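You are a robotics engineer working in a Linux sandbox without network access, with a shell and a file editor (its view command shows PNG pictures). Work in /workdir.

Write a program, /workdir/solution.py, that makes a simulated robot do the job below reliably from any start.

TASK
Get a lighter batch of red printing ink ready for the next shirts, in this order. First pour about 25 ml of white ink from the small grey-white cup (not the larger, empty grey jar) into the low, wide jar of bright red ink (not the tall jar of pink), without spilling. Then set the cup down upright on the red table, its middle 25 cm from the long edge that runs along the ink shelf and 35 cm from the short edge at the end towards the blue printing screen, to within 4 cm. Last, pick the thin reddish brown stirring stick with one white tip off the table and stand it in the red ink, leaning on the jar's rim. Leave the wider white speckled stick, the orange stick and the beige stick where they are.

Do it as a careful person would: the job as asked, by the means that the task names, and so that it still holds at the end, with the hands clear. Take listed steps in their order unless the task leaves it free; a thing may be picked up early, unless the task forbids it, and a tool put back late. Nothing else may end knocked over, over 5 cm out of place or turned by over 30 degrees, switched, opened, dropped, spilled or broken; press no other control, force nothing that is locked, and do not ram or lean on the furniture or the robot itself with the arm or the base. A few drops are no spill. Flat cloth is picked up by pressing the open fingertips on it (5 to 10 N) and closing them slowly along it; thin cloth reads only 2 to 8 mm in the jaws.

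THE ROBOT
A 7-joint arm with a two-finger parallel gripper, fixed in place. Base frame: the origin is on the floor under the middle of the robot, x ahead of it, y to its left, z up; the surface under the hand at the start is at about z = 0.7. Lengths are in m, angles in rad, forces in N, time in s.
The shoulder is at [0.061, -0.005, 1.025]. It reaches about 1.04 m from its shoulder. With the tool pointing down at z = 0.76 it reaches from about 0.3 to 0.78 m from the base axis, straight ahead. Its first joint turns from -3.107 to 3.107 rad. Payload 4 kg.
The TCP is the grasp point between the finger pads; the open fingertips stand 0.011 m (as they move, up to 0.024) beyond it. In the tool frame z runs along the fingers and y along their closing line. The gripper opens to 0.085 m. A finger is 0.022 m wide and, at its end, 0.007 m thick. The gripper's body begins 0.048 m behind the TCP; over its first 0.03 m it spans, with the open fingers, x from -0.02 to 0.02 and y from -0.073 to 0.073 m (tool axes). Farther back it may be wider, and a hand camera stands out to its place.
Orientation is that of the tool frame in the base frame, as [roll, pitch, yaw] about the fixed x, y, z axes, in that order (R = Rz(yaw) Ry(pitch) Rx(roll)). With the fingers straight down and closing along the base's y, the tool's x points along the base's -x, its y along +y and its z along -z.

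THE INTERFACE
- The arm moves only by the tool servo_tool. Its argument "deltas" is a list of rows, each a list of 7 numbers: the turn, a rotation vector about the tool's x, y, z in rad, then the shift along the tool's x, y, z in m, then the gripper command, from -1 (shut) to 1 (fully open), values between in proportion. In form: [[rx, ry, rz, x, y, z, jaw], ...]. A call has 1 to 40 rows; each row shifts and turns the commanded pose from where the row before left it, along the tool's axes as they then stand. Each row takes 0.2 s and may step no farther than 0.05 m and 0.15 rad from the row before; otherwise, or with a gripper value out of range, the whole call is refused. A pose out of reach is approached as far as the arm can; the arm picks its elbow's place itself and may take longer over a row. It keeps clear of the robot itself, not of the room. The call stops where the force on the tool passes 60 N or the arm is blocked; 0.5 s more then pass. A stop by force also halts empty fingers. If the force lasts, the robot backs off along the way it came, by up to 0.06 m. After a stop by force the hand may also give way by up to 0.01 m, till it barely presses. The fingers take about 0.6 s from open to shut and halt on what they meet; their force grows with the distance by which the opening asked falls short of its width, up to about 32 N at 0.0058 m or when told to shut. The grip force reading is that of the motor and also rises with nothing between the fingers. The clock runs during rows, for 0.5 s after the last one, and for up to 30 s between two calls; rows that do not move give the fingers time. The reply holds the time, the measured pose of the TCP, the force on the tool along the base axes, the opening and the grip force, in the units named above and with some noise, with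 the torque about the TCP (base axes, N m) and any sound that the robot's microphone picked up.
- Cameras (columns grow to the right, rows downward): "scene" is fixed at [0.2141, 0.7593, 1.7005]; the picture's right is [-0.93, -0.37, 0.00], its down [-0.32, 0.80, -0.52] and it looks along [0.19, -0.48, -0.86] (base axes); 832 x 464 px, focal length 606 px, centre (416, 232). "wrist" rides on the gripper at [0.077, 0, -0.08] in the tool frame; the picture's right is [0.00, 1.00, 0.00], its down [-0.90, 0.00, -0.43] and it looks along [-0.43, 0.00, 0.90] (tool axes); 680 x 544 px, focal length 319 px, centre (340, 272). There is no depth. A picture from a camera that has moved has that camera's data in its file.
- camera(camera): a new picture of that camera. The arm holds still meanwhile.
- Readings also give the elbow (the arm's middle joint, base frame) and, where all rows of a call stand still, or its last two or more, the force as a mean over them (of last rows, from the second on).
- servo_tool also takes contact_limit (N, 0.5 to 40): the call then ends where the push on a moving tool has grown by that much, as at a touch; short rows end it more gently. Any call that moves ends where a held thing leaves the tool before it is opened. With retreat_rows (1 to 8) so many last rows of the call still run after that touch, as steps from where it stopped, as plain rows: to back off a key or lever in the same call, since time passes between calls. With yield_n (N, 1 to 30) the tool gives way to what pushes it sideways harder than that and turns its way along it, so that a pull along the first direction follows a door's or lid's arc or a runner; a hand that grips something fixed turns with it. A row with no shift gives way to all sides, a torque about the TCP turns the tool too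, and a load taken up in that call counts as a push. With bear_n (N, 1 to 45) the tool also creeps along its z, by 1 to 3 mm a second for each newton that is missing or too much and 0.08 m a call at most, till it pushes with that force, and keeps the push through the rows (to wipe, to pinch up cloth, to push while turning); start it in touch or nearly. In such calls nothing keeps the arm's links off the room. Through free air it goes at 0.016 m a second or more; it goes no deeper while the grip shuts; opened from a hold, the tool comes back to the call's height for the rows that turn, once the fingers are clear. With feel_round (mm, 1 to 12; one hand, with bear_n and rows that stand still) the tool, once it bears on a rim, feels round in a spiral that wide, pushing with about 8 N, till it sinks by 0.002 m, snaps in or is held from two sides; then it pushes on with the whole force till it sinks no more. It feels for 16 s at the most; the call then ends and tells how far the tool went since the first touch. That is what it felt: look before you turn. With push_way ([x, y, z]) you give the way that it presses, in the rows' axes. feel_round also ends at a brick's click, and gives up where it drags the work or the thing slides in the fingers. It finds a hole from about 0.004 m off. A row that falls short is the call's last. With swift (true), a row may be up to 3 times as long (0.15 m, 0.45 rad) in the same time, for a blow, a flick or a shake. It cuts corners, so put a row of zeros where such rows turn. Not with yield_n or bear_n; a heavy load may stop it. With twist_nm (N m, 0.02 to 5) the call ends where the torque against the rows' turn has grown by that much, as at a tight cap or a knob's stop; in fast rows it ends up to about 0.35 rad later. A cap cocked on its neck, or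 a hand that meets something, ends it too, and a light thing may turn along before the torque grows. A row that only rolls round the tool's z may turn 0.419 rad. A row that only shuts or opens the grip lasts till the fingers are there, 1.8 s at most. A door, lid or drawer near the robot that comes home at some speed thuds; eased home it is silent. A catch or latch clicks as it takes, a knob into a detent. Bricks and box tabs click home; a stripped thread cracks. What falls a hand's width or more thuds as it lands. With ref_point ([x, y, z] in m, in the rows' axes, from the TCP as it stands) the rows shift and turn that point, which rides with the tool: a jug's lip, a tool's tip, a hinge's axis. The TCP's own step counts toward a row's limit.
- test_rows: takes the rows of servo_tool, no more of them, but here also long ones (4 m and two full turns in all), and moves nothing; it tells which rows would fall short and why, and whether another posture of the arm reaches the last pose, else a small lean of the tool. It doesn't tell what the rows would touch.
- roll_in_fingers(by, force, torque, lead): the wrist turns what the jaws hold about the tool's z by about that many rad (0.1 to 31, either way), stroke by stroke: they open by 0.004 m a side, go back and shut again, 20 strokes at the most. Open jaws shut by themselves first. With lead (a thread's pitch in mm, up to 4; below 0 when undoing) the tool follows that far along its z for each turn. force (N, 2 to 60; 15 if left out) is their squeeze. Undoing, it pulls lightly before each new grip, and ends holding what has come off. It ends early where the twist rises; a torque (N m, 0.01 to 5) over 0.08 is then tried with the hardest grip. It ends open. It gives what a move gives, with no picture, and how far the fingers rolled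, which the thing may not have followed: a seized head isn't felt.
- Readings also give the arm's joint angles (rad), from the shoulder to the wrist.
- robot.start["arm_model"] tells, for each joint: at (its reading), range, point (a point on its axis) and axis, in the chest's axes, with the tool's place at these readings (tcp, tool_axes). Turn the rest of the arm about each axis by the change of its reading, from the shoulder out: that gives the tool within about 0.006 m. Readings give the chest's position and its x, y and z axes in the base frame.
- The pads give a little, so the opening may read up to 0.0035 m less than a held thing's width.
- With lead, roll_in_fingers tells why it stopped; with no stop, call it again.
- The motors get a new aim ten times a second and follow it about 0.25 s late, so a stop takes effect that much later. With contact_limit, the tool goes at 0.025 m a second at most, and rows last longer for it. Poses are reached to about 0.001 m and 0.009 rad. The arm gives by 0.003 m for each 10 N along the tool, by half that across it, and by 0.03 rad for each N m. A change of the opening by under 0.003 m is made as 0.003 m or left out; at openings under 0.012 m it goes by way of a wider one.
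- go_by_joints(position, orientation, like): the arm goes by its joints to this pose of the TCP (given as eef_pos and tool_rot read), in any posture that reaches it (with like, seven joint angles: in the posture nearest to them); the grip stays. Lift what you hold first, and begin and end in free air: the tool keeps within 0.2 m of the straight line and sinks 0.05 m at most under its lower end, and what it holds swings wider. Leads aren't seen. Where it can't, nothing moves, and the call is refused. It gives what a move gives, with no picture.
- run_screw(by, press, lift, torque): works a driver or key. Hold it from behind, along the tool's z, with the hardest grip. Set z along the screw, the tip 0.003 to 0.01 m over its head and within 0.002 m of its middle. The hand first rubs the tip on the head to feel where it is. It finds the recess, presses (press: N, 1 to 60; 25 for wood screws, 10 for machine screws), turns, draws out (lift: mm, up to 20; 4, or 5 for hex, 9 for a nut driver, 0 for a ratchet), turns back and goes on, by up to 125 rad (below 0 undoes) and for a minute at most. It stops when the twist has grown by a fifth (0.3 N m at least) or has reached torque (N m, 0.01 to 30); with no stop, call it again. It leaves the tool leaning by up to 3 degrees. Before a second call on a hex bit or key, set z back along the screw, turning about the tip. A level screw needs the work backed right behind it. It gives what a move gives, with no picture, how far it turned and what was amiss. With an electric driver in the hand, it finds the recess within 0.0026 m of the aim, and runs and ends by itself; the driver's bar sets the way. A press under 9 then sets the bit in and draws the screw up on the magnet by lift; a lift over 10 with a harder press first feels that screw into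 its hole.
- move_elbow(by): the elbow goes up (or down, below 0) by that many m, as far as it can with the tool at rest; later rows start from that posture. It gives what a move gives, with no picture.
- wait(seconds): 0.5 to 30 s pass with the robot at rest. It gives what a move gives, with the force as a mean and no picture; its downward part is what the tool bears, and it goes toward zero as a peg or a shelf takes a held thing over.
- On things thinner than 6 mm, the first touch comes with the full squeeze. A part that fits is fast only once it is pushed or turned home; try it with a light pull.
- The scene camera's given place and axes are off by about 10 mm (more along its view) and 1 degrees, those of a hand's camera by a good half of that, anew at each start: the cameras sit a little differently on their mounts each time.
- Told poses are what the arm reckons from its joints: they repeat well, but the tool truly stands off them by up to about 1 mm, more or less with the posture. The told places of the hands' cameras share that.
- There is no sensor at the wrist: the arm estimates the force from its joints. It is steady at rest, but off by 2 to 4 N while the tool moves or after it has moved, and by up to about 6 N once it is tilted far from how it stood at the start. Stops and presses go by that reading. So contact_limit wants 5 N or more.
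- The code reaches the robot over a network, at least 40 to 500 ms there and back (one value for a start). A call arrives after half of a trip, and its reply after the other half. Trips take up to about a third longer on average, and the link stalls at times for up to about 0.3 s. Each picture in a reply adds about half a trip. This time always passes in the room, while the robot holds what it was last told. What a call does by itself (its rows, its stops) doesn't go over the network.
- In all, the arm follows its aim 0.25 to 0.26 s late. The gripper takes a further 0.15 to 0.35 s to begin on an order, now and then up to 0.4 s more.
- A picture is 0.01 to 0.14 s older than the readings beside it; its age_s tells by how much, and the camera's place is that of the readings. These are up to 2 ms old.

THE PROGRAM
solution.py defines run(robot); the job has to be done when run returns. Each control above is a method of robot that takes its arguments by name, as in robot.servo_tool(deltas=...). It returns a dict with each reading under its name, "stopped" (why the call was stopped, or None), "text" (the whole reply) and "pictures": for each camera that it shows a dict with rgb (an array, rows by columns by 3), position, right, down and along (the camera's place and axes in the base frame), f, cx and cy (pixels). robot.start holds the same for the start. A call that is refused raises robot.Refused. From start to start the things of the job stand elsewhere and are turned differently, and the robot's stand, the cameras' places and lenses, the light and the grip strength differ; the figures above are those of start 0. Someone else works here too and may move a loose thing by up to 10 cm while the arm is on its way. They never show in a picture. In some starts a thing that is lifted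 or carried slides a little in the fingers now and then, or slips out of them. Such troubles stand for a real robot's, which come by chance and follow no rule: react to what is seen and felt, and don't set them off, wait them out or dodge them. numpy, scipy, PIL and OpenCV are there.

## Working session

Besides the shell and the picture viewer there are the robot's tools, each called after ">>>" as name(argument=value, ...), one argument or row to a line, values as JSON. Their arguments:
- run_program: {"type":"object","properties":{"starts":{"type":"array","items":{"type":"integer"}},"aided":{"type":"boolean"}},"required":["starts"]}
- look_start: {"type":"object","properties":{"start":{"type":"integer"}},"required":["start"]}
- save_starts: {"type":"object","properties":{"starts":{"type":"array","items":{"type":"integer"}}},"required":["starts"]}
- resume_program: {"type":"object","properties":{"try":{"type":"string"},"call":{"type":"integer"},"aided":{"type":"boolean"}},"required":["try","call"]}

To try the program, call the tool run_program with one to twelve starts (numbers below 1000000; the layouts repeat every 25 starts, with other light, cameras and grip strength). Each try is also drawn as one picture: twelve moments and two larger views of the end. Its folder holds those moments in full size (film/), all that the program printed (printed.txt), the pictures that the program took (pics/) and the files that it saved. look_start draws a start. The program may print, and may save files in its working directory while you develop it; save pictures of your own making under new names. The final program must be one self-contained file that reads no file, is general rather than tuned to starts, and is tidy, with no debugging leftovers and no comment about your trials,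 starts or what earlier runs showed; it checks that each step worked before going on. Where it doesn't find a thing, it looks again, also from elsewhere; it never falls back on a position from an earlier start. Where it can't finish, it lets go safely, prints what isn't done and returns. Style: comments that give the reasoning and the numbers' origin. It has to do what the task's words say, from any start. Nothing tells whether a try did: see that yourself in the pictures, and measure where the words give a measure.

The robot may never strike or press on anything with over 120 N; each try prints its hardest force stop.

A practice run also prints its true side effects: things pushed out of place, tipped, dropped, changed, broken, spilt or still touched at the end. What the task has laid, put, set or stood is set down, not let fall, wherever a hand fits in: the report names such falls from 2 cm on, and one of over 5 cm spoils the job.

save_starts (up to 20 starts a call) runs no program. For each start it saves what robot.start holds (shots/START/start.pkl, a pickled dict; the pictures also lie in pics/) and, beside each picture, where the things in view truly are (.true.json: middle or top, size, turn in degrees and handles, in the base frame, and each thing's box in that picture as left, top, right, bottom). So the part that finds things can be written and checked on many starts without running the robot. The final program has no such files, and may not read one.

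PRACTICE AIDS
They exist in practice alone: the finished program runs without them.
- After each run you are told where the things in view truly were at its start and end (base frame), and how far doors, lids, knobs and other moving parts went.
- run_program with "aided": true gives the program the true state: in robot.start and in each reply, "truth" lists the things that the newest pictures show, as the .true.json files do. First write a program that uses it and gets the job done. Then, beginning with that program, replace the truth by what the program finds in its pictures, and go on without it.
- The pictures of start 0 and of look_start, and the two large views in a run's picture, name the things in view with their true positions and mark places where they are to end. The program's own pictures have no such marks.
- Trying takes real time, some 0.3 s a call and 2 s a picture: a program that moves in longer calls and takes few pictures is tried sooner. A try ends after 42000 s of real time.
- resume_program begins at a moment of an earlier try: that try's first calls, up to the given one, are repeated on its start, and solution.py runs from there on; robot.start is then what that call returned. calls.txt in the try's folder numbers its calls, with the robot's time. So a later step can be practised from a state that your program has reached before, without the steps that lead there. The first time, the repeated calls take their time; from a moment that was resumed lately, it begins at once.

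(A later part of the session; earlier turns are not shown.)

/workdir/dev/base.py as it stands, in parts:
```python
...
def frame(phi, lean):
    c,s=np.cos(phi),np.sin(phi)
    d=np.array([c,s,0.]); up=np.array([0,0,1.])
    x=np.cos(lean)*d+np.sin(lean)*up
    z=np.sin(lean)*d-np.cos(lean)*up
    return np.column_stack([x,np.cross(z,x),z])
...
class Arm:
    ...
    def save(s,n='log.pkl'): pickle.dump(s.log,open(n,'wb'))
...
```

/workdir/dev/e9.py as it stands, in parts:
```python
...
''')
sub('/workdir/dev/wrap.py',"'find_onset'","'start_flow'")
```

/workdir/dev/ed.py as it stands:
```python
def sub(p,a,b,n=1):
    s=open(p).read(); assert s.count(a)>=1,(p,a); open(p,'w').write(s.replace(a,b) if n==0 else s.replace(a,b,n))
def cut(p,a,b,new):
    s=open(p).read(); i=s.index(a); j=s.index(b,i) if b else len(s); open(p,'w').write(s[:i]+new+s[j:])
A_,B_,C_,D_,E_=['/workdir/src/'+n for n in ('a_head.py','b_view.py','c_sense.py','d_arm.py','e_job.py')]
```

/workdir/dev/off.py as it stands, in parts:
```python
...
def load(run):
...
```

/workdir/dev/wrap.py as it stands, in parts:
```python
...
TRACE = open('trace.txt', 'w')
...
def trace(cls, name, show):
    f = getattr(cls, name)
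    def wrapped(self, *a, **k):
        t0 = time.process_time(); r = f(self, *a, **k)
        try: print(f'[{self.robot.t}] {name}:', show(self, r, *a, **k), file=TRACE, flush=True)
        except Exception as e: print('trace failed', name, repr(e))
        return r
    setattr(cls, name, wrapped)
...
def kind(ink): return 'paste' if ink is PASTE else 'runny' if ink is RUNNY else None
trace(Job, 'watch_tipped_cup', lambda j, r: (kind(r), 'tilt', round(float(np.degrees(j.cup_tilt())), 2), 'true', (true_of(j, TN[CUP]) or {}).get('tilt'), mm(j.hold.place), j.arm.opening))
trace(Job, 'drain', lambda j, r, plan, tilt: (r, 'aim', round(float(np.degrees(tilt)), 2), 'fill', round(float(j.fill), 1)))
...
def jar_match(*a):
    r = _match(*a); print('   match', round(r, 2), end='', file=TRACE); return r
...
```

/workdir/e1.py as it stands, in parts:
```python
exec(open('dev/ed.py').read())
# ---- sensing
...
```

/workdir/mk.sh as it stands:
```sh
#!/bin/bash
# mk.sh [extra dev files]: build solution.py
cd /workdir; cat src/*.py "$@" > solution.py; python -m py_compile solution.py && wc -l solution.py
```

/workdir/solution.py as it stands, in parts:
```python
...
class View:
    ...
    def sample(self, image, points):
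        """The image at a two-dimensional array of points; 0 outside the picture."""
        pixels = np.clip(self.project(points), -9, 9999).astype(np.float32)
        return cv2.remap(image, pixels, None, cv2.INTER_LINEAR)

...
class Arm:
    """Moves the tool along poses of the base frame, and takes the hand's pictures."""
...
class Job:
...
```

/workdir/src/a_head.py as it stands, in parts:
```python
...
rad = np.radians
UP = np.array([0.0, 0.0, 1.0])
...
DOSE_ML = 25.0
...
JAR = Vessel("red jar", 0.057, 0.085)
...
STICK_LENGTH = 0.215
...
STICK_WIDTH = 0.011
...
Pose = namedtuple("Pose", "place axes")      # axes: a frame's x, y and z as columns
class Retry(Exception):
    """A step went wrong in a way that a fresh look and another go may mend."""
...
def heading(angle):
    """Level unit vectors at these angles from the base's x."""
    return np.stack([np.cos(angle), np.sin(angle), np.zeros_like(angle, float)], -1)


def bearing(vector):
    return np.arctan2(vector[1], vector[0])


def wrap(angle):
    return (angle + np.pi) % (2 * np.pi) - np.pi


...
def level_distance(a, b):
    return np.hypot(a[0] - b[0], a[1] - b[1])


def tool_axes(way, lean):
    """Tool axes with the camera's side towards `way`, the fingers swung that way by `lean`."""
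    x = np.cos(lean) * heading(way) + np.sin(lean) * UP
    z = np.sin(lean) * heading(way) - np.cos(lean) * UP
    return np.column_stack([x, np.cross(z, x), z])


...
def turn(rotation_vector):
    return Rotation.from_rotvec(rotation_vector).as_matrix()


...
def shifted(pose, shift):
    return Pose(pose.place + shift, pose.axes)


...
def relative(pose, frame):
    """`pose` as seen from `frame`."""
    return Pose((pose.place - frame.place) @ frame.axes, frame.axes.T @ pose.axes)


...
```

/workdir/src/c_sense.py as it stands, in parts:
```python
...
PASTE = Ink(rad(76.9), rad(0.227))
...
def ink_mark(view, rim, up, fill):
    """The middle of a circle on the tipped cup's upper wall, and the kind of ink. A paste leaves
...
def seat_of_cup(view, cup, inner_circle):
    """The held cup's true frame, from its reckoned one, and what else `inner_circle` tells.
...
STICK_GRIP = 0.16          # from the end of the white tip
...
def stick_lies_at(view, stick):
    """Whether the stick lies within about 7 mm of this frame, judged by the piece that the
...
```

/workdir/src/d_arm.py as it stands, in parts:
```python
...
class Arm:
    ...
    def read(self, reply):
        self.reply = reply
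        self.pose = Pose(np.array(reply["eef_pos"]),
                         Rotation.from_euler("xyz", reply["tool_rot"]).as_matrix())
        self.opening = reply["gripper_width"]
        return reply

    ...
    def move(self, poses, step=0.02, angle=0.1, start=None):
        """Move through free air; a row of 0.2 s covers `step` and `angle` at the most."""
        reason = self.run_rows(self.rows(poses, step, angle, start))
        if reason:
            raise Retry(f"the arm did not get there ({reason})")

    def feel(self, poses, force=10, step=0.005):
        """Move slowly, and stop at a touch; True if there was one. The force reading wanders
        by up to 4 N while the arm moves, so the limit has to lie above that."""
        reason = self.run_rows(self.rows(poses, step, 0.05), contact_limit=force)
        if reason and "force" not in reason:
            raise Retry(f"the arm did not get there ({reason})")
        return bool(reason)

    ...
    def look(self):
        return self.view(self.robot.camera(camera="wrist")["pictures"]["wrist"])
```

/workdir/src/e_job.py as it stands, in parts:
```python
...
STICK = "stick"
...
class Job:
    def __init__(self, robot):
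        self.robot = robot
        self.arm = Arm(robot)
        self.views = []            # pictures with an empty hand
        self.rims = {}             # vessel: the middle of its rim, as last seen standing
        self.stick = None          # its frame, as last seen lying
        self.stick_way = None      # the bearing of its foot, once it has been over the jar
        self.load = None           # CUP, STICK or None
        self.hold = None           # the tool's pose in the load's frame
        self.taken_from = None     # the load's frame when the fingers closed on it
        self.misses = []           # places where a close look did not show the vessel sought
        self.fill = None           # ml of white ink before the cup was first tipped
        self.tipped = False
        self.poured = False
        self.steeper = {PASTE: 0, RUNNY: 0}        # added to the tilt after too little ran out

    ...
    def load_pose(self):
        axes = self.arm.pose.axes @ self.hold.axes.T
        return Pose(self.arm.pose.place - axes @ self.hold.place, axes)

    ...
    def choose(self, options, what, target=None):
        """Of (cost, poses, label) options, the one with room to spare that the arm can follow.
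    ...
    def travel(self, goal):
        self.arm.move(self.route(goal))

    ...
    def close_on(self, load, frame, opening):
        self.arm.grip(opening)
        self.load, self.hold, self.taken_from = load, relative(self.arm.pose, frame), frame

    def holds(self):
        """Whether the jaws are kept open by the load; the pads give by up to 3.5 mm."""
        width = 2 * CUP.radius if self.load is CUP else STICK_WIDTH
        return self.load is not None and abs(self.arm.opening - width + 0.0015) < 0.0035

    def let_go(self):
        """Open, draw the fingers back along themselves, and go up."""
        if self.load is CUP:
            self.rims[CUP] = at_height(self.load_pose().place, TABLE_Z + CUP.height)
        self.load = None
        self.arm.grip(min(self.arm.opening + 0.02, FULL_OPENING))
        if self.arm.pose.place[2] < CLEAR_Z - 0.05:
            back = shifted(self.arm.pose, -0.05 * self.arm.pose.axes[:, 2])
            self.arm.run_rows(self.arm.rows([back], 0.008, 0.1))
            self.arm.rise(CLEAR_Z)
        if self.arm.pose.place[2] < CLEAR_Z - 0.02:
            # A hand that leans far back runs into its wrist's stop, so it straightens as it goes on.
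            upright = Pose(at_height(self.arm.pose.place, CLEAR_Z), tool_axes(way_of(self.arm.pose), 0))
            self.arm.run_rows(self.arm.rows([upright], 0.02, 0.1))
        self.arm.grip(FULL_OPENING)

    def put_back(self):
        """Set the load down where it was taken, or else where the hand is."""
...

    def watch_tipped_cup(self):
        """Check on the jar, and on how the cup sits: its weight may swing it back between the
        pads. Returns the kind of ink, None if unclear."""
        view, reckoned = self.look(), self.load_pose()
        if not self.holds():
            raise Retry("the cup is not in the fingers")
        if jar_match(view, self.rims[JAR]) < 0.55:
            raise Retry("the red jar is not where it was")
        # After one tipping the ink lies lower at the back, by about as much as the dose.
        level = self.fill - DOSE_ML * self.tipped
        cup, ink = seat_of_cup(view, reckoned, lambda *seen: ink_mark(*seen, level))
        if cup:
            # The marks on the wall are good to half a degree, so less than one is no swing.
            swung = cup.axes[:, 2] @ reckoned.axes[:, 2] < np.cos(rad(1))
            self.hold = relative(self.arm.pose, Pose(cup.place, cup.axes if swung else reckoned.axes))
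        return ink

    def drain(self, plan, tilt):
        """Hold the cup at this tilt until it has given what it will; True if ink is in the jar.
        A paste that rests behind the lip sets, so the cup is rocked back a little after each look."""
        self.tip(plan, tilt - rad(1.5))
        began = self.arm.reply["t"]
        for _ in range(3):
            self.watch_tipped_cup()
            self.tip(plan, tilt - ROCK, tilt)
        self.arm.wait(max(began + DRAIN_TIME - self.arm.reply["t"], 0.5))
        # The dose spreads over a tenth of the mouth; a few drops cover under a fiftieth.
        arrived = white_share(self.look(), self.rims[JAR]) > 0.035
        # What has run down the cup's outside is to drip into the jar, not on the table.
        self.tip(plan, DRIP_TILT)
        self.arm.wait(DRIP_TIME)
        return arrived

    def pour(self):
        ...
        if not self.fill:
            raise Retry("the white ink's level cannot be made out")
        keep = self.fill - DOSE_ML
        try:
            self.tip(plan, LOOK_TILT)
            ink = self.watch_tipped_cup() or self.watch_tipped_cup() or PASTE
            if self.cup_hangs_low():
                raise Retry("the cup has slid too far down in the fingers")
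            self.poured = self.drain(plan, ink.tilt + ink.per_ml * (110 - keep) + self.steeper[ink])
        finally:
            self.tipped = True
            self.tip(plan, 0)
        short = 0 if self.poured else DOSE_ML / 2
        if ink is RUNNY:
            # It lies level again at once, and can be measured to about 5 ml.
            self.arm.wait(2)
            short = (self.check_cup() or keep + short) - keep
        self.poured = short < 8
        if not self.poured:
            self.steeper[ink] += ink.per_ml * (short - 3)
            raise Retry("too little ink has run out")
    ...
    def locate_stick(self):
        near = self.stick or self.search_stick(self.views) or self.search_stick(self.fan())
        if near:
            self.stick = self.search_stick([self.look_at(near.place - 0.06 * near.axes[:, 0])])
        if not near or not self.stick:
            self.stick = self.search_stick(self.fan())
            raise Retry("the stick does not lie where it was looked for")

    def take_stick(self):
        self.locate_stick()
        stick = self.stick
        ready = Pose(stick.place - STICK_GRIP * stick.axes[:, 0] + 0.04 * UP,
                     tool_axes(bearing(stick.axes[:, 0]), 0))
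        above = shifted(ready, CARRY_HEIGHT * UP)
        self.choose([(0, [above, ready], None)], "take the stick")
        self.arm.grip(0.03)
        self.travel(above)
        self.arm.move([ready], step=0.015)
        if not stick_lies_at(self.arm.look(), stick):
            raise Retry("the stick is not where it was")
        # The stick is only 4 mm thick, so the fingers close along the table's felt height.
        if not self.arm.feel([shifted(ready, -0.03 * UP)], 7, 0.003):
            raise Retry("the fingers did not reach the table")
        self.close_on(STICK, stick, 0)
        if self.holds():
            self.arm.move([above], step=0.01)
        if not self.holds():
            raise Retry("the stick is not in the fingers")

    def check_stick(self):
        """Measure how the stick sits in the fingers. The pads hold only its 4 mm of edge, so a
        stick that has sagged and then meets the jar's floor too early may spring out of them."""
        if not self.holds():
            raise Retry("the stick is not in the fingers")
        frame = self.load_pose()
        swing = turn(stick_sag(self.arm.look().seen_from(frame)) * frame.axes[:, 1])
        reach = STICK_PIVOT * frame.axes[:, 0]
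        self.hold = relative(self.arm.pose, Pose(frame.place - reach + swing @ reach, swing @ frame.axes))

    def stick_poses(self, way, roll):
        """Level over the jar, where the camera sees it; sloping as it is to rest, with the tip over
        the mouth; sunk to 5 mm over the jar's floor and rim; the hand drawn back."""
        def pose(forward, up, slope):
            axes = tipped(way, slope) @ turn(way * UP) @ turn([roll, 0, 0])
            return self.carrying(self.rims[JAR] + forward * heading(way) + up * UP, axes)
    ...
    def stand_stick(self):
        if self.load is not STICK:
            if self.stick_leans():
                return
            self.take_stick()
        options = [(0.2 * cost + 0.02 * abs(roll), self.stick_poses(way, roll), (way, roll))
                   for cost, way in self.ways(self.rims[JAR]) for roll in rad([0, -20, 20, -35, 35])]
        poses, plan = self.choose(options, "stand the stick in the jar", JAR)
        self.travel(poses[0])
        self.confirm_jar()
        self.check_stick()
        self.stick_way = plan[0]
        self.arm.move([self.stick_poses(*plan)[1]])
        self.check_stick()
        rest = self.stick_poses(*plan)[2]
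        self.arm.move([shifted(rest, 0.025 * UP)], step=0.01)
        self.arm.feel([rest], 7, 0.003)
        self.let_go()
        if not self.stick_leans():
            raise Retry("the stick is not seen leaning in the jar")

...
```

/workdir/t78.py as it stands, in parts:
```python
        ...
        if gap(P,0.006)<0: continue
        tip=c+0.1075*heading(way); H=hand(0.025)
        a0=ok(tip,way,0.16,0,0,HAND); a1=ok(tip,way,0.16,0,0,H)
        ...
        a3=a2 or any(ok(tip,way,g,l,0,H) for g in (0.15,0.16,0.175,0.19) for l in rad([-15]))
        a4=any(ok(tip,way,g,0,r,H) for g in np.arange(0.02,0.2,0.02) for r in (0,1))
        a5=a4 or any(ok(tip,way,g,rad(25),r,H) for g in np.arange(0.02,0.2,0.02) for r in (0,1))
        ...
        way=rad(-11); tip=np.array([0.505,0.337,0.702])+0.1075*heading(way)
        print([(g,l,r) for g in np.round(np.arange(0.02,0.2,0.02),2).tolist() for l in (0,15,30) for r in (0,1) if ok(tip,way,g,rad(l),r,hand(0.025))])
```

```bash
cd /workdir && python - <<'EOF'
exec(open('dev/ed.py').read())
cut(E_,'    def holds(self):','    def let_go(self):','''    def holds(self):
        """Whether the jaws squeeze something; empty ones shut to a reading of 0."""
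        return self.load is not None and self.arm.opening > 0.0005 and self.arm.reply["gripper_force"] > 8

''')
cut(E_,'    def watch_tipped_cup(self):','    def drain(self','''    def watch_tipped_cup(self):
        """Check on the jar and on the cup; returns the kind of ink, None if unclear."""
        view = self.look()
        if not self.holds():
            raise Retry("the cup is not in the fingers")
        if jar_match(view, self.rims[JAR]) < 0.55:
            raise Retry("the red jar is not where it was")
        return self.reseat_tipped_cup(view)

    def reseat_tipped_cup(self, view):
        """The tipped cup's weight may swing it back between the pads. Measure that; returns
        the kind of ink, None if unclear."""
        # After one tipping the ink lies lower at the back, by about as much as the dose.
        level, reckoned = self.fill - DOSE_ML * self.tipped, self.load_pose()
        cup, ink = seat_of_cup(view, reckoned, lambda *seen: ink_mark(*seen, level))
        if cup:
            # The marks on the wall are good to half a degree, so less than one is no swing.
            swung = cup.axes[:, 2] @ reckoned.axes[:, 2] < np.cos(rad(1))
            self.hold = relative(self.arm.pose, Pose(cup.place, cup.axes if swung else reckoned.axes))
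        return ink

''')
sub(E_,'''            self.poured = self.drain(plan, ink.tilt + ink.per_ml * (110 - keep) + self.steeper[ink])
''','''            self.poured = self.drain(plan, ink.tilt + ink.per_ml * (110 - keep) + self.steeper[ink])
            if ink is PASTE:
                # A paste stays heaped up in the upright cup, so this is the last chance to see a swing.
                self.reseat_tipped_cup(self.look())
''')
cut(E_,'    def take_stick(self):','    def check_stick(self):','''    def take_stick(self):
        """By its brown end if there is room for the hand, or else wherever there is."""
        self.locate_stick()
        stick, way = self.stick, bearing(self.stick.axes[:, 0])
        self.stick_home = self.stick_home or stick
        grips = [(0, STICK_GRIP, way)] + [(0.05 + 0.1 * abs(grip - STICK_LENGTH / 2), grip, way + flip)
                                          for grip in np.arange(0.03, 0.19, 0.01) for flip in (0, np.pi)]
        options = [(cost, [Pose(stick.place - grip * heading(way) + height * UP, tool_axes(hand_way, 0))
                           for height in (0.15, 0.04, 0.02)], cost == 0)
                   for cost, grip, hand_way in grips]
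        (above, ready, low), self.by_its_end = self.choose(options, "take the stick")
        self.arm.grip(0.03)
        self.travel(above)
        self.arm.move([ready], step=0.015)
        if self.by_its_end and not stick_lies_at(self.arm.look(), stick):
            raise Retry("the stick is not where it was")
        # The stick is only 4 mm thick, so the fingers close along the table's felt height.
        if not self.arm.feel([shifted(low, -0.01 * UP)], 7, 0.003):
            raise Retry("the fingers did not reach the table")
        self.close_on(STICK, stick, 0)
        if abs(self.arm.opening - STICK_WIDTH) > 0.004:
            self.let_go()
        else:
            self.arm.move([above], step=0.01)
        if not self.holds():
            raise Retry("the stick is not in the fingers")

    def lay_stick_clear(self):
        """Lay it where it first lay. Crosswise to the arm, it suits the hand either way round."""
        middle = self.stick_home.place - STICK_LENGTH / 2 * self.stick_home.axes[:, 0]
        frames = [Pose(middle + STICK_LENGTH / 2 * heading(way), turn(way * UP))
                  for way in bearing(middle) + rad([-90, 90])]
        self.stick = self.taken_from = min(frames, key=lambda frame: level_distance(frame.place, self.rims[JAR]))
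        self.put_back()

''')
sub(E_,'''            self.take_stick()
        options = [(0.2''','''            self.take_stick()
        if not self.by_its_end:
            self.lay_stick_clear()
            raise Retry("the stick had to be laid in the open first")
        options = [(0.2''')
sub(E_,'''        self.stick_way = None ''','''        self.stick_home = None     # the same, as first seen
        self.by_its_end = False    # whether the fingers have it where they need it for the jar
        self.stick_way = None ''')
sub('dev/wrap.py',"trace(Job, 'watch_tipped_cup'","trace(Job, 'reseat_tipped_cup'")
sub('dev/wrap.py',"lambda j, r: (kind(r), 'tilt'","lambda j, r, view: (kind(r), 'tilt'")
EOF
sed -i 's/H=hand(0.025)$/H=HAND/; s/np.arange(0.02,0.2,0.02)/np.arange(0.03,0.19,0.01)/g; s/rad(l),r,hand(0.025))/rad(l),r,HAND)/; s/for l in (0,15,30) for r/for l in (0,) for r/' t78.py; python t78.py 023_start137 023_start127; python t72.py 026_start127 >/dev/null; python - <<'EOF'
from PIL import Image
import glob
m=Image.new('RGB',(1664,464))
for i,r in enumerate(('026_start127','026_start130')):
    m.paste(Image.open(sorted(glob.glob(f'/workdir/runs/{r}/pics/*scene.png'))[-1]),(832*i,0))
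m.save('/workdir/v/m.png')
EOF
```

```text
023_start137 [0.84 0.84 0.91 0.92 0.99 0.99]
[(0.1, 0, 0), (0.1, 0, 1), (0.11, 0, 0), (0.11, 0, 1)]
023_start127 [0.84 0.84 0.91 0.92 0.98 0.99]
```

View /workdir/v/m.png

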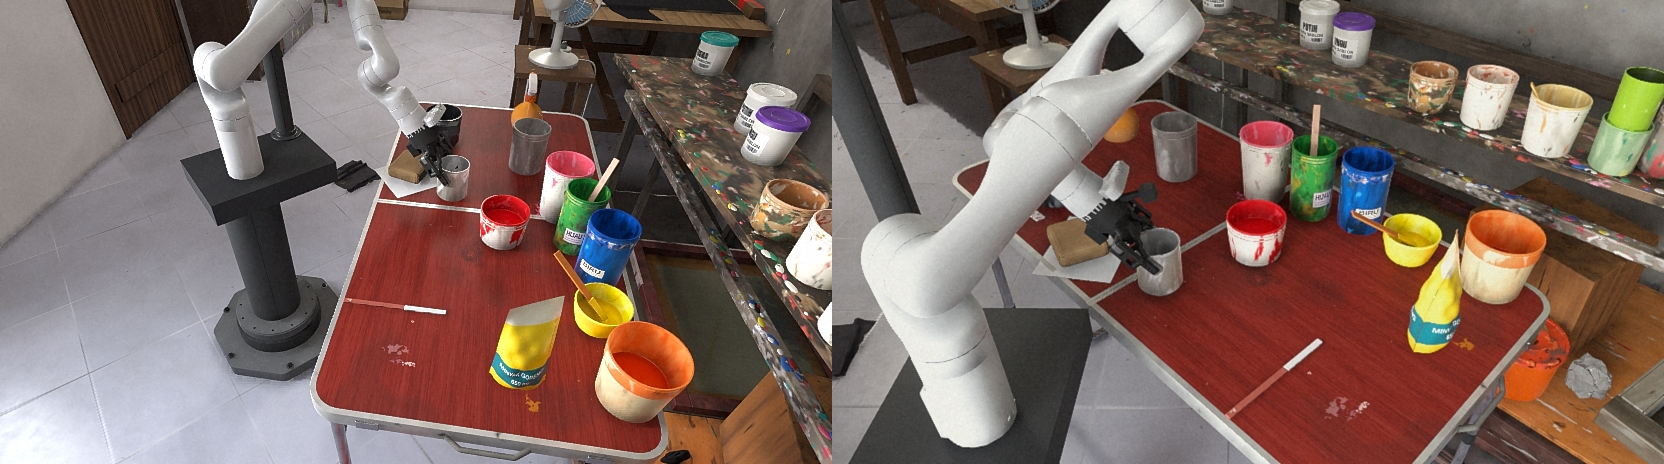

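```bash
cd /workdir && cat > dev/x_watch.py <<'EOF'

import random
_feel, _let_go, _choose = Arm.feel, Job.let_go, Job.choose
def in_step(name): return any(x.name == name for x in traceback.extract_stack())
def feel(self, *a, **k):
    if in_step('set_cup_down') and not in_step('take_cup'): self.robot.camera(camera='scene')
    r = _feel(self, *a, **k)
    if in_step('set_cup_down') and not in_step('take_cup'): self.robot.camera(camera='scene')
    return r
def let_go(self):
    _let_go(self)
    if in_step('set_cup_down'): self.robot.camera(camera='scene')
FORCED = []
def choose(self, options, what, target=None):
    if what == 'take the stick' and not FORCED and FORCE:
        FORCED.append(1); options = random.sample(options[1:], 3); print('forced', [round(o[0], 3) for o in options], file=TRACE)
    return _choose(self, options, what, target)
Arm.feel, Job.let_go, Job.choose = feel, let_go, choose
FORCE = True
EOF
./mk.sh dev/wrap.py dev/x_watch.py; python -c "import ast;ast.parse(open('/workdir/solution.py').read())"
```

```text
1522 solution.py
```

>>> run_program(
  starts=[127,130,134,137,152,155,159,161],
  aided=true,
)

```text
start 127: the program ran to its end; ended at 308 s after 185 calls; force stops 0; side effects: spilled 4 ml or g; something was spilt; picture: runs/027_start127/film.png
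truly, at the start (base frame, m): white mixing cup middle [0.414, 0.419, 0.747], turned 52.0 degrees; red ink jar middle [0.624, 0.405, 0.743], turned -70.0 degrees; folding table top [0.58, 0.297, 0.7], turned -45.0 degrees; stirring stick middle [0.652, 0.073, 0.702], turned -45.0 degrees; sponge middle [0.274, 0.394, 0.718]; paper sheet middle [0.292, 0.394, 0.7], its own corners [[0.202, 0.314, 0.7], [0.352, 0.29, 0.7], [0.381, 0.474, 0.7], [0.231, 0.498, 0.7]], 100% lying open
truly, at the end (base frame, m): white mixing cup middle [0.765, 0.31, 0.747], turned 48.0 degrees; red ink jar middle [0.624, 0.406, 0.743], turned -70.0 degrees; folding table top [0.58, 0.297, 0.7], turned -45.0 degrees; stirring stick middle [0.648, 0.078, 0.705], turned -130.0 degrees
Setback: the arm did not get there (stopped in row 12: the held thing left the tool; the commanded pose is now the measured one).
Setback: the stick does not lie where it was looked for.
Setback: the stick does not lie where it was looked for.
Setback: the stick does not lie where it was looked for.
Setback: the stick does not lie where it was looked for.
Setback: the stick does not lie where it was looked for.
Setback: the stick does not lie where it was looked for.
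Setback: the stick does not lie where it was looked for.
Stopped: the stick does not lie where it was looked for. Not done: standing the stick in the ink.
end at 308.4 calls 181 low elbow 1.0711

start 130: the program ran to its end; ended at 434 s after 237 calls; force stops 0; side effects: something was spilt; picture: runs/027_start130/film.png
truly, at the start (base frame, m): white mixing cup middle [0.268, 0.329, 0.747], turned -146.0 degrees; red ink jar middle [0.447, 0.422, 0.743], turned 35.0 degrees; folding table top [0.403, 0.333, 0.7], turned -45.0 degrees; stirring stick middle [0.475, 0.108, 0.702], turned -45.0 degrees; sponge middle [0.097, 0.429, 0.718]; paper sheet middle [0.115, 0.429, 0.7], its own corners [[0.026, 0.349, 0.7], [0.176, 0.326, 0.7], [0.205, 0.509, 0.7], [0.055, 0.533, 0.7]], 100% lying open; open mixing tub middle [0.01, 0.612, 0.748], turned -45.0 degrees; flat stick middle [-0.074, 0.588, 0.702], turned 46.0 degrees; empty grey jar middle [0.267, 0.713, 0.766], turned -45.0 degrees
truly, at the end (base frame, m): white mixing cup middle [0.584, 0.339, 0.747], turned -114.0 degrees; red ink jar middle [0.447, 0.422, 0.743], turned 35.0 degrees; folding table top [0.403, 0.333, 0.7], turned -45.0 degrees; stirring stick middle [0.386, 0.341, 0.702], turned 29.0 degrees
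Setback: the arm did not get there (stopped in row 8: the held thing left the tool; the commanded pose is now the measured one).
Setback: the stick is not in the fingers.
Setback: the arm did not get there (stopped in row 9: the held thing left the tool; the commanded pose is now the measured one).
Setback: the stick does not lie where it was looked for.
Setback: the stick does not lie where it was looked for.
Setback: the stick does not lie where it was looked for.
Setback: the stick does not lie where it was looked for.
Setback: the stick does not lie where it was looked for.
Setback: the stick does not lie where it was looked for.
Stopped: the stick does not lie where it was looked for. Not done: standing the stick in the ink.
end at 433.9 calls 225 low elbow 1.1619

start 134: the program ran to its end; ended at 323 s after 165 calls; force stops 0; side effects: none; picture: runs/027_start134/film.png
truly, at the start (base frame, m): white mixing cup middle [0.346, 0.564, 0.747], turned -133.0 degrees; red ink jar middle [0.423, 0.457, 0.743], turned -147.0 degrees; folding table top [0.368, 0.368, 0.7], turned -45.0 degrees; stirring stick middle [0.44, 0.143, 0.702], turned -45.0 degrees; red jar top [0.423, 0.457, 0.704], turned -147.0 degrees; stirring stick middle [0.531, 0.613, 0.811], turned 179.0 degrees
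truly, at the end (base frame, m): white mixing cup middle [0.558, 0.371, 0.747], turned -96.0 degrees; red ink jar middle [0.423, 0.457, 0.743], turned -147.0 degrees; folding table top [0.368, 0.368, 0.7], turned -45.0 degrees; stirring stick middle [0.388, 0.473, 0.776], turned -111.0 degrees; red jar top [0.423, 0.457, 0.704], turned -147.0 degrees; stirring stick middle [0.531, 0.612, 0.811], turned 179.0 degrees; green jar middle [0.53, 0.597, 0.78], turned -45.0 degrees; pink jar middle [0.434, 0.655, 0.778], turned -45.0 degrees; blue jar middle [0.631, 0.554, 0.778], turned -45.0 degrees; stirring stick middle [0.669, 0.448, 0.757], turned -86.0 degrees; yellow mixing cup middle [0.712, 0.452, 0.729], turned -45.0 degrees; oil pouch middle [0.703, 0.233, 0.802], turned -45.0 degrees; empty grey jar middle [0.232, 0.748, 0.766], turned -45.0 degrees; paper sheet middle [0.08, 0.465, 0.7], its own corners [[-0.01, 0.385, 0.7], [0.14, 0.361, 0.7], [0.169, 0.545, 0.7], [0.019, 0.568, 0.7]], 100% lying open; sponge middle [0.061, 0.465, 0.718]
Setback: the arm did not get there (stopped in row 10: the held thing left the tool; the commanded pose is now the measured one).
Setback: the stick had to be laid in the open first.
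Setback: the arm did not get there (stopped in row 5: the held thing left the tool; the commanded pose is now the measured one).
end at 322.4 calls 158 low elbow 1.24

start 137: the program ran to its end; ended at 286 s after 147 calls; force stops 0; side effects: none; picture: runs/027_start137/film.png
truly, at the start (base frame, m): white mixing cup middle [0.309, 0.576, 0.747], turned 134.0 degrees; red ink jar middle [0.457, 0.451, 0.743], turned 24.0 degrees; folding table top [0.403, 0.403, 0.7], turned -45.0 degrees; stirring stick middle [0.475, 0.179, 0.702], turned -45.0 degrees
truly, at the end (base frame, m): white mixing cup middle [0.587, 0.399, 0.747], turned 169.0 degrees; red ink jar middle [0.457, 0.451, 0.743], turned 24.0 degrees; folding table top [0.403, 0.403, 0.7], turned -45.0 degrees; stirring stick middle [0.485, 0.426, 0.776], turned 43.0 degrees; red jar top [0.457, 0.451, 0.704], turned 24.0 degrees; stirring stick middle [0.566, 0.648, 0.811], turned 179.0 degrees; green jar middle [0.565, 0.632, 0.78], turned -45.0 degrees; pink jar middle [0.469, 0.69, 0.778], turned -45.0 degrees; blue jar middle [0.667, 0.589, 0.778], turned -45.0 degrees; stirring stick middle [0.704, 0.484, 0.757], turned -86.0 degrees; oil pouch middle [0.739, 0.269, 0.802], turned -45.0 degrees; yellow mixing cup middle [0.747, 0.487, 0.729], turned -45.0 degrees; paper sheet middle [0.115, 0.5, 0.7], its own corners [[0.025, 0.42, 0.7], [0.176, 0.396, 0.7], [0.205, 0.58, 0.7], [0.055, 0.604, 0.7]], 100% lying open; sponge middle [0.097, 0.5, 0.718]
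Setback: the stick had to be laid in the open first.
Setback: the arm did not get there (stopped in row 5: the held thing left the tool; the commanded pose is now the measured one).
end at 286.1 calls 140 low elbow 1.0861

start 152: the program ran to its end; ended at 247 s after 143 calls; force stops 0; side effects: none; picture: runs/027_start152/film.png
truly, at the start (base frame, m): white mixing cup middle [0.414, 0.419, 0.747], turned 52.0 degrees; red ink jar middle [0.624, 0.405, 0.743], turned -70.0 degrees; folding table top [0.58, 0.297, 0.7], turned -45.0 degrees; stirring stick middle [0.652, 0.073, 0.702], turned -45.0 degrees
truly, at the end (base frame, m): white mixing cup middle [0.758, 0.302, 0.747], turned 37.0 degrees; red ink jar middle [0.624, 0.405, 0.743], turned -70.0 degrees; folding table top [0.58, 0.297, 0.7], turned -45.0 degrees; stirring stick middle [0.639, 0.371, 0.776], turned 24.0 degrees; red jar top [0.624, 0.405, 0.704], turned -70.0 degrees; stirring stick middle [0.743, 0.542, 0.811], turned 179.0 degrees; pink jar middle [0.646, 0.584, 0.778], turned -45.0 degrees; green jar middle [0.742, 0.526, 0.78], turned -45.0 degrees; blue jar middle [0.843, 0.483, 0.778], turned -45.0 degrees; stirring stick middle [0.881, 0.378, 0.757], turned -86.0 degrees; empty grey jar middle [0.444, 0.678, 0.766], turned -45.0 degrees; paper sheet middle [0.292, 0.394, 0.7], its own corners [[0.202, 0.314, 0.7], [0.352, 0.29, 0.7], [0.381, 0.474, 0.7], [0.231, 0.498, 0.7]], 100% lying open; sponge middle [0.274, 0.394, 0.718]; yellow mixing cup middle [0.924, 0.382, 0.729], turned -45.0 degrees; oil pouch middle [0.915, 0.163, 0.802], turned -45.0 degrees
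Setback: the arm did not get there (stopped in row 11: the held thing left the tool; the commanded pose is now the measured one).
Setback: the stick is not in the fingers.
end at 247.2 calls 137 low elbow 1.1941

start 155: the program ran to its end; ended at 272 s after 128 calls; force stops 0; side effects: none; picture: runs/027_start155/film.png
truly, at the start (base frame, m): white mixing cup middle [0.268, 0.329, 0.747], turned -146.0 degrees; red ink jar middle [0.447, 0.422, 0.743], turned 35.0 degrees; folding table top [0.403, 0.333, 0.7], turned -45.0 degrees; stirring stick middle [0.475, 0.108, 0.702], turned -45.0 degrees; red jar top [0.447, 0.422, 0.704], turned 35.0 degrees; oil pouch middle [0.739, 0.198, 0.802], turned -45.0 degrees
truly, at the end (base frame, m): white mixing cup middle [0.586, 0.348, 0.747], turned -116.0 degrees; red ink jar middle [0.447, 0.422, 0.743], turned 35.0 degrees; folding table top [0.403, 0.333, 0.7], turned -45.0 degrees; stirring stick middle [0.416, 0.443, 0.776], turned -125.0 degrees; red jar top [0.447, 0.422, 0.704], turned 35.0 degrees; stirring stick middle [0.566, 0.577, 0.811], turned 179.0 degrees; green jar middle [0.565, 0.562, 0.78], turned -45.0 degrees; pink jar middle [0.469, 0.62, 0.778], turned -45.0 degrees; blue jar middle [0.667, 0.519, 0.778], turned -45.0 degrees; stirring stick middle [0.704, 0.413, 0.757], turned -86.0 degrees; empty grey jar middle [0.267, 0.713, 0.766], turned -45.0 degrees; yellow mixing cup middle [0.747, 0.417, 0.729], turned -45.0 degrees; paper sheet middle [0.115, 0.429, 0.7], its own corners [[0.026, 0.349, 0.7], [0.176, 0.326, 0.7], [0.205, 0.509, 0.7], [0.055, 0.533, 0.7]], 100% lying open; sponge middle [0.097, 0.429, 0.718]; oil pouch middle [0.739, 0.198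, 0.802], turned -45.0 degrees
Setback: the stick had to be laid in the open first.
end at 271.0 calls 122 low elbow 1.1669

start 159: the program ran to its end; ended at 517 s after 270 calls; force stops 0; side effects: none; picture: runs/027_start159/film.png
truly, at the start (base frame, m): white mixing cup middle [0.346, 0.564, 0.747], turned -133.0 degrees; red ink jar middle [0.423, 0.457, 0.743], turned -147.0 degrees; folding table top [0.368, 0.368, 0.7], turned -45.0 degrees; stirring stick middle [0.44, 0.143, 0.702], turned -45.0 degrees; oil pouch middle [0.703, 0.233, 0.802], turned -45.0 degrees; stirring stick middle [0.669, 0.448, 0.757], turned -86.0 degrees
truly, at the end (base frame, m): white mixing cup middle [0.346, 0.564, 0.747], turned -136.0 degrees; red ink jar middle [0.423, 0.457, 0.743], turned -147.0 degrees; folding table top [0.368, 0.368, 0.7], turned -45.0 degrees; stirring stick middle [0.44, 0.143, 0.702], turned -45.0 degrees; red jar top [0.423, 0.457, 0.704], turned -147.0 degrees; pink jar middle [0.434, 0.655, 0.778], turned -45.0 degrees; stirring stick middle [0.531, 0.612, 0.811], turned 179.0 degrees; green jar middle [0.53, 0.597, 0.78], turned -45.0 degrees; empty grey jar middle [0.232, 0.748, 0.766], turned -45.0 degrees; sponge middle [0.061, 0.465, 0.718]; paper sheet middle [0.08, 0.465, 0.7], its own corners [[-0.01, 0.385, 0.7], [0.14, 0.361, 0.7], [0.169, 0.545, 0.7], [0.019, 0.568, 0.7]], 100% lying open; blue jar middle [0.631, 0.554, 0.778], turned -45.0 degrees; open mixing tub middle [-0.025, 0.647, 0.748], turned -45.0 degrees; stirring stick middle [0.669, 0.448, 0.757], turned -86.0 degrees
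Setback: too little ink has run out.
Setback: too little ink has run out.
Setback: too little ink has run out.
Setback: too little ink has run out.
Setback: the cup has slid too far down in the fingers.
Setback: too little ink has run out.
Setback: too little ink has run out.
Setback: too little ink has run out.
Stopped: too little ink has run out. Not done: pouring the white ink, setting the cup down, standing the stick in the ink.
end at 516.6 calls 258 low elbow 1.129

start 161: the program ran to its end; ended at 285 s after 124 calls; force stops 0; side effects: none; picture: runs/027_start161/film.png
truly, at the start (base frame, m): white mixing cup middle [0.322, 0.401, 0.747], turned -42.0 degrees; red ink jar middle [0.551, 0.42, 0.743], turned -83.0 degrees; folding table top [0.474, 0.333, 0.7], turned -45.0 degrees; stirring stick middle [0.546, 0.108, 0.702], turned -45.0 degrees
truly, at the end (base frame, m): white mixing cup middle [0.665, 0.333, 0.747], turned 31.0 degrees; red ink jar middle [0.551, 0.42, 0.743], turned -83.0 degrees; folding table top [0.474, 0.333, 0.7], turned -45.0 degrees; stirring stick middle [0.529, 0.45, 0.776], turned -143.0 degrees; red jar top [0.551, 0.42, 0.704], turned -83.0 degrees; stirring stick middle [0.637, 0.577, 0.811], turned 179.0 degrees; green jar middle [0.636, 0.562, 0.78], turned -45.0 degrees; pink jar middle [0.54, 0.62, 0.778], turned -45.0 degrees; blue jar middle [0.737, 0.519, 0.778], turned -45.0 degrees; stirring stick middle [0.775, 0.413, 0.757], turned -86.0 degrees; yellow mixing cup middle [0.818, 0.417, 0.729], turned -45.0 degrees; oil pouch middle [0.809, 0.198, 0.802], turned -45.0 degrees; empty grey jar middle [0.338, 0.713, 0.766], turned -45.0 degrees; paper sheet middle [0.186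, 0.429, 0.7], its own corners [[0.096, 0.349, 0.7], [0.246, 0.326, 0.7], [0.275, 0.509, 0.7], [0.125, 0.533, 0.7]], 100% lying open
Setback: the stick is not in the fingers.
end at 283.9 calls 119 low elbow 1.1469
```

```bash
cd /workdir && cat > t79.py <<'EOF'
import sys, pickle, numpy as np, cv2
from PIL import Image
tiles=[]
for run in sys.argv[1:]:
    log=pickle.load(open(f'runs/{run}/log.pkl','rb')); T=0; row=[]
    for tag,d in log[1:]:
        T=d.get('t',T)
        if d['call'][0]=='camera' and 'set_cup_down' in tag and (d['call'][1]['camera']=='scene' or 'check_cup' in tag):
            cam=d['call'][1]['camera']; p=d['pictures'][cam]; rgb=np.asarray(p['rgb'],np.uint8)
            cup=[t for t in d['truth'] if t['name']=='white mixing cup']
            if cam=='scene':
                c=np.array(cup[0]['centre']) if cup else c
                A=np.column_stack([p['right'],p['down'],p['along']]); l=(c-p['position'])@A
                u,v=(np.array([p['cx'],p['cy']])+p['f']*l[:2]/l[2]).astype(int)
                pad=np.pad(rgb,((100,100),(100,100),(0,0)))
                t=cv2.resize(pad[v+100-45:v+100+55,u+100-50:u+100+50],(400,400),interpolation=cv2.INTER_CUBIC)
            else: t=cv2.resize(rgb[170:544,150:530],(400,400))
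            cv2.putText(t,f"{run[9:]} {T} tilt {cup[0]['tilt'] if cup else ''}",(5,20),0,0.6,(255,255,0),2); row.append(t)
    tiles.append(np.hstack(row[-4:]))
Image.fromarray(np.vstack(tiles)).save('v/m.png')
EOF
python t79.py 027_start127 027_start130; grep -E 'reseat|drain|check_cup|pour|cup down' runs/027_start127/trace.txt | cut -c1-170;  grep -E 'reseat|drain|check_cup|pour|cup down' runs/027_start130/trace.txt | cut -c1-170
```

```text
[81.4] check_cup: ('hold', [0.1, -1.3, -22.5], 'ml', 113.3, 'w', 0.0778, 26.8, ([0.7, 3.1, 1.1], 0))
[84.7] check_cup: ('hold', [0.3, -1.3, -22.7], 'ml', 113.3, 'w', 0.0778, 26.9, ([0.4, 2.9, 0.4], 0))
[84.7] choose: ('pour', [83, 40], 'az', 31, 'room', 16.6, 'stretch', 0.0)
[88.9] check_cup: ('hold', [-0.0, -0.5, -22.9], 'ml', 113.8, 'w', 0.0778, 27.0, ([-1.2, 2.3, 0.9], 0))
   match 0.78[92.2] reseat_tipped_cup: ('paste', 'tilt', 55.23, 'true', 55, [0.1, -0.6, -23.5], 0.0778)
   match 0.89[93.9] reseat_tipped_cup: ('paste', 'tilt', 80.08, 'true', 80, [0.4, -0.1, -22.4], 0.0778)
   match 0.92[95.4] reseat_tipped_cup: ('paste', 'tilt', 81.95, 'true', 82, [0.7, -0.0, -22.5], 0.0778)
   match 0.93[97.0] reseat_tipped_cup: ('paste', 'tilt', 81.74, 'true', 82, [0.7, -0.1, -23.1], 0.0778)
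   white 9[122.7] drain: (np.True_, 'aim', 81.84, 'fill', 113.3)
[122.7] reseat_tipped_cup: ('runny', 'tilt', 20.16, 'true', 20, [0.1, -0.5, -22.8], 0.0778)
[124.1] choose: ('set the cup down', [[0.0, 0.0, 0.0], 32], 'az', 22, 'room', 26.2, 'stretch', 0.0)
[127.2] check_cup: ('hold', [1.1, -1.6, -19.2], 'ml', None, 'w', 0.0778, 26.7, ([-1.1, 1.9, 0.5], 2))
[130.0] check_cup: ('hold', [1.2, -1.4, -19.2], 'ml', None, 'w', 0.0778, 26.6, ([-1.0, 1.9, 1.0], 2))
[92.8] check_cup: ('hold', [-0.1, -0.8, -20.2], 'ml', 139.4, 'w', 0.08, 32.6, ([1.5, 0.4, 1.5], 0))
[96.0] stop in attempt/pour/take_cup/move: stopped in row 8: the held thing left the tool; the commande [0.2695, 0.3291, 0.8519]
[131.2] check_cup: ('hold', [0.4, -0.8, -21.8], 'ml', 137.8, 'w', 0.0776, 32.5, ([1.3, 0.3, 1.6], 0))
[134.8] check_cup: ('hold', [0.4, -1.0, -21.8], 'ml', 137.7, 'w', 0.0776, 32.6, ([1.3, 0.0, 1.4], 0))
[134.8] choose: ('pour', [3, -20], 'az', 46, 'room', 29.3, 'stretch', 0.0)
[137.9] check_cup: ('hold', [0.2, -0.7, -22.2], 'ml', None, 'w', 0.0776, 32.5, ([1.6, 0.5, 1.8], 1))
   match 0.99[141.9] reseat_tipped_cup: ('paste', 'tilt', 52.27, 'true', 52, [1.2, -0.6, -19.8], 0.0776)
   match 0.96[144.2] reseat_tipped_cup: ('paste', 'tilt', 74.98, 'true', 75, [1.3, -0.6, -20.7], 0.0776)
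   match 0.99[146.1] reseat_tipped_cup: ('paste', 'tilt', 76.27, 'true', 76, [2.1, -0.8, -20.3], 0.0776)
   match 0.99[148.2] reseat_tipped_cup: ('paste', 'tilt', 76.01, 'true', 76, [1.5, -0.8, -20.1], 0.0776)
   white 9[173.7] drain: (np.True_, 'aim', 76.29, 'fill', 137.7)
[173.7] reseat_tipped_cup: ('runny', 'tilt', 20.3, 'true', 20, [1.1, -0.4, -19.9], 0.0776)
[175.6] choose: ('set the cup down', [[-6.5, -11.3, 0.0], 20], 'az', 30, 'room', 31.4, 'stretch', 0.0)
[179.0] check_cup: ('hold', [0.8, -0.1, -19.7], 'ml', None, 'w', 0.0776, 31.5, ([1.9, 0.4, 1.4], 0))
[181.6] check_cup: ('hold', [1.1, -0.0, -19.6], 'ml', None, 'w', 0.0776, 32.4, ([1.6, 0.5, 1.8], 0))
```

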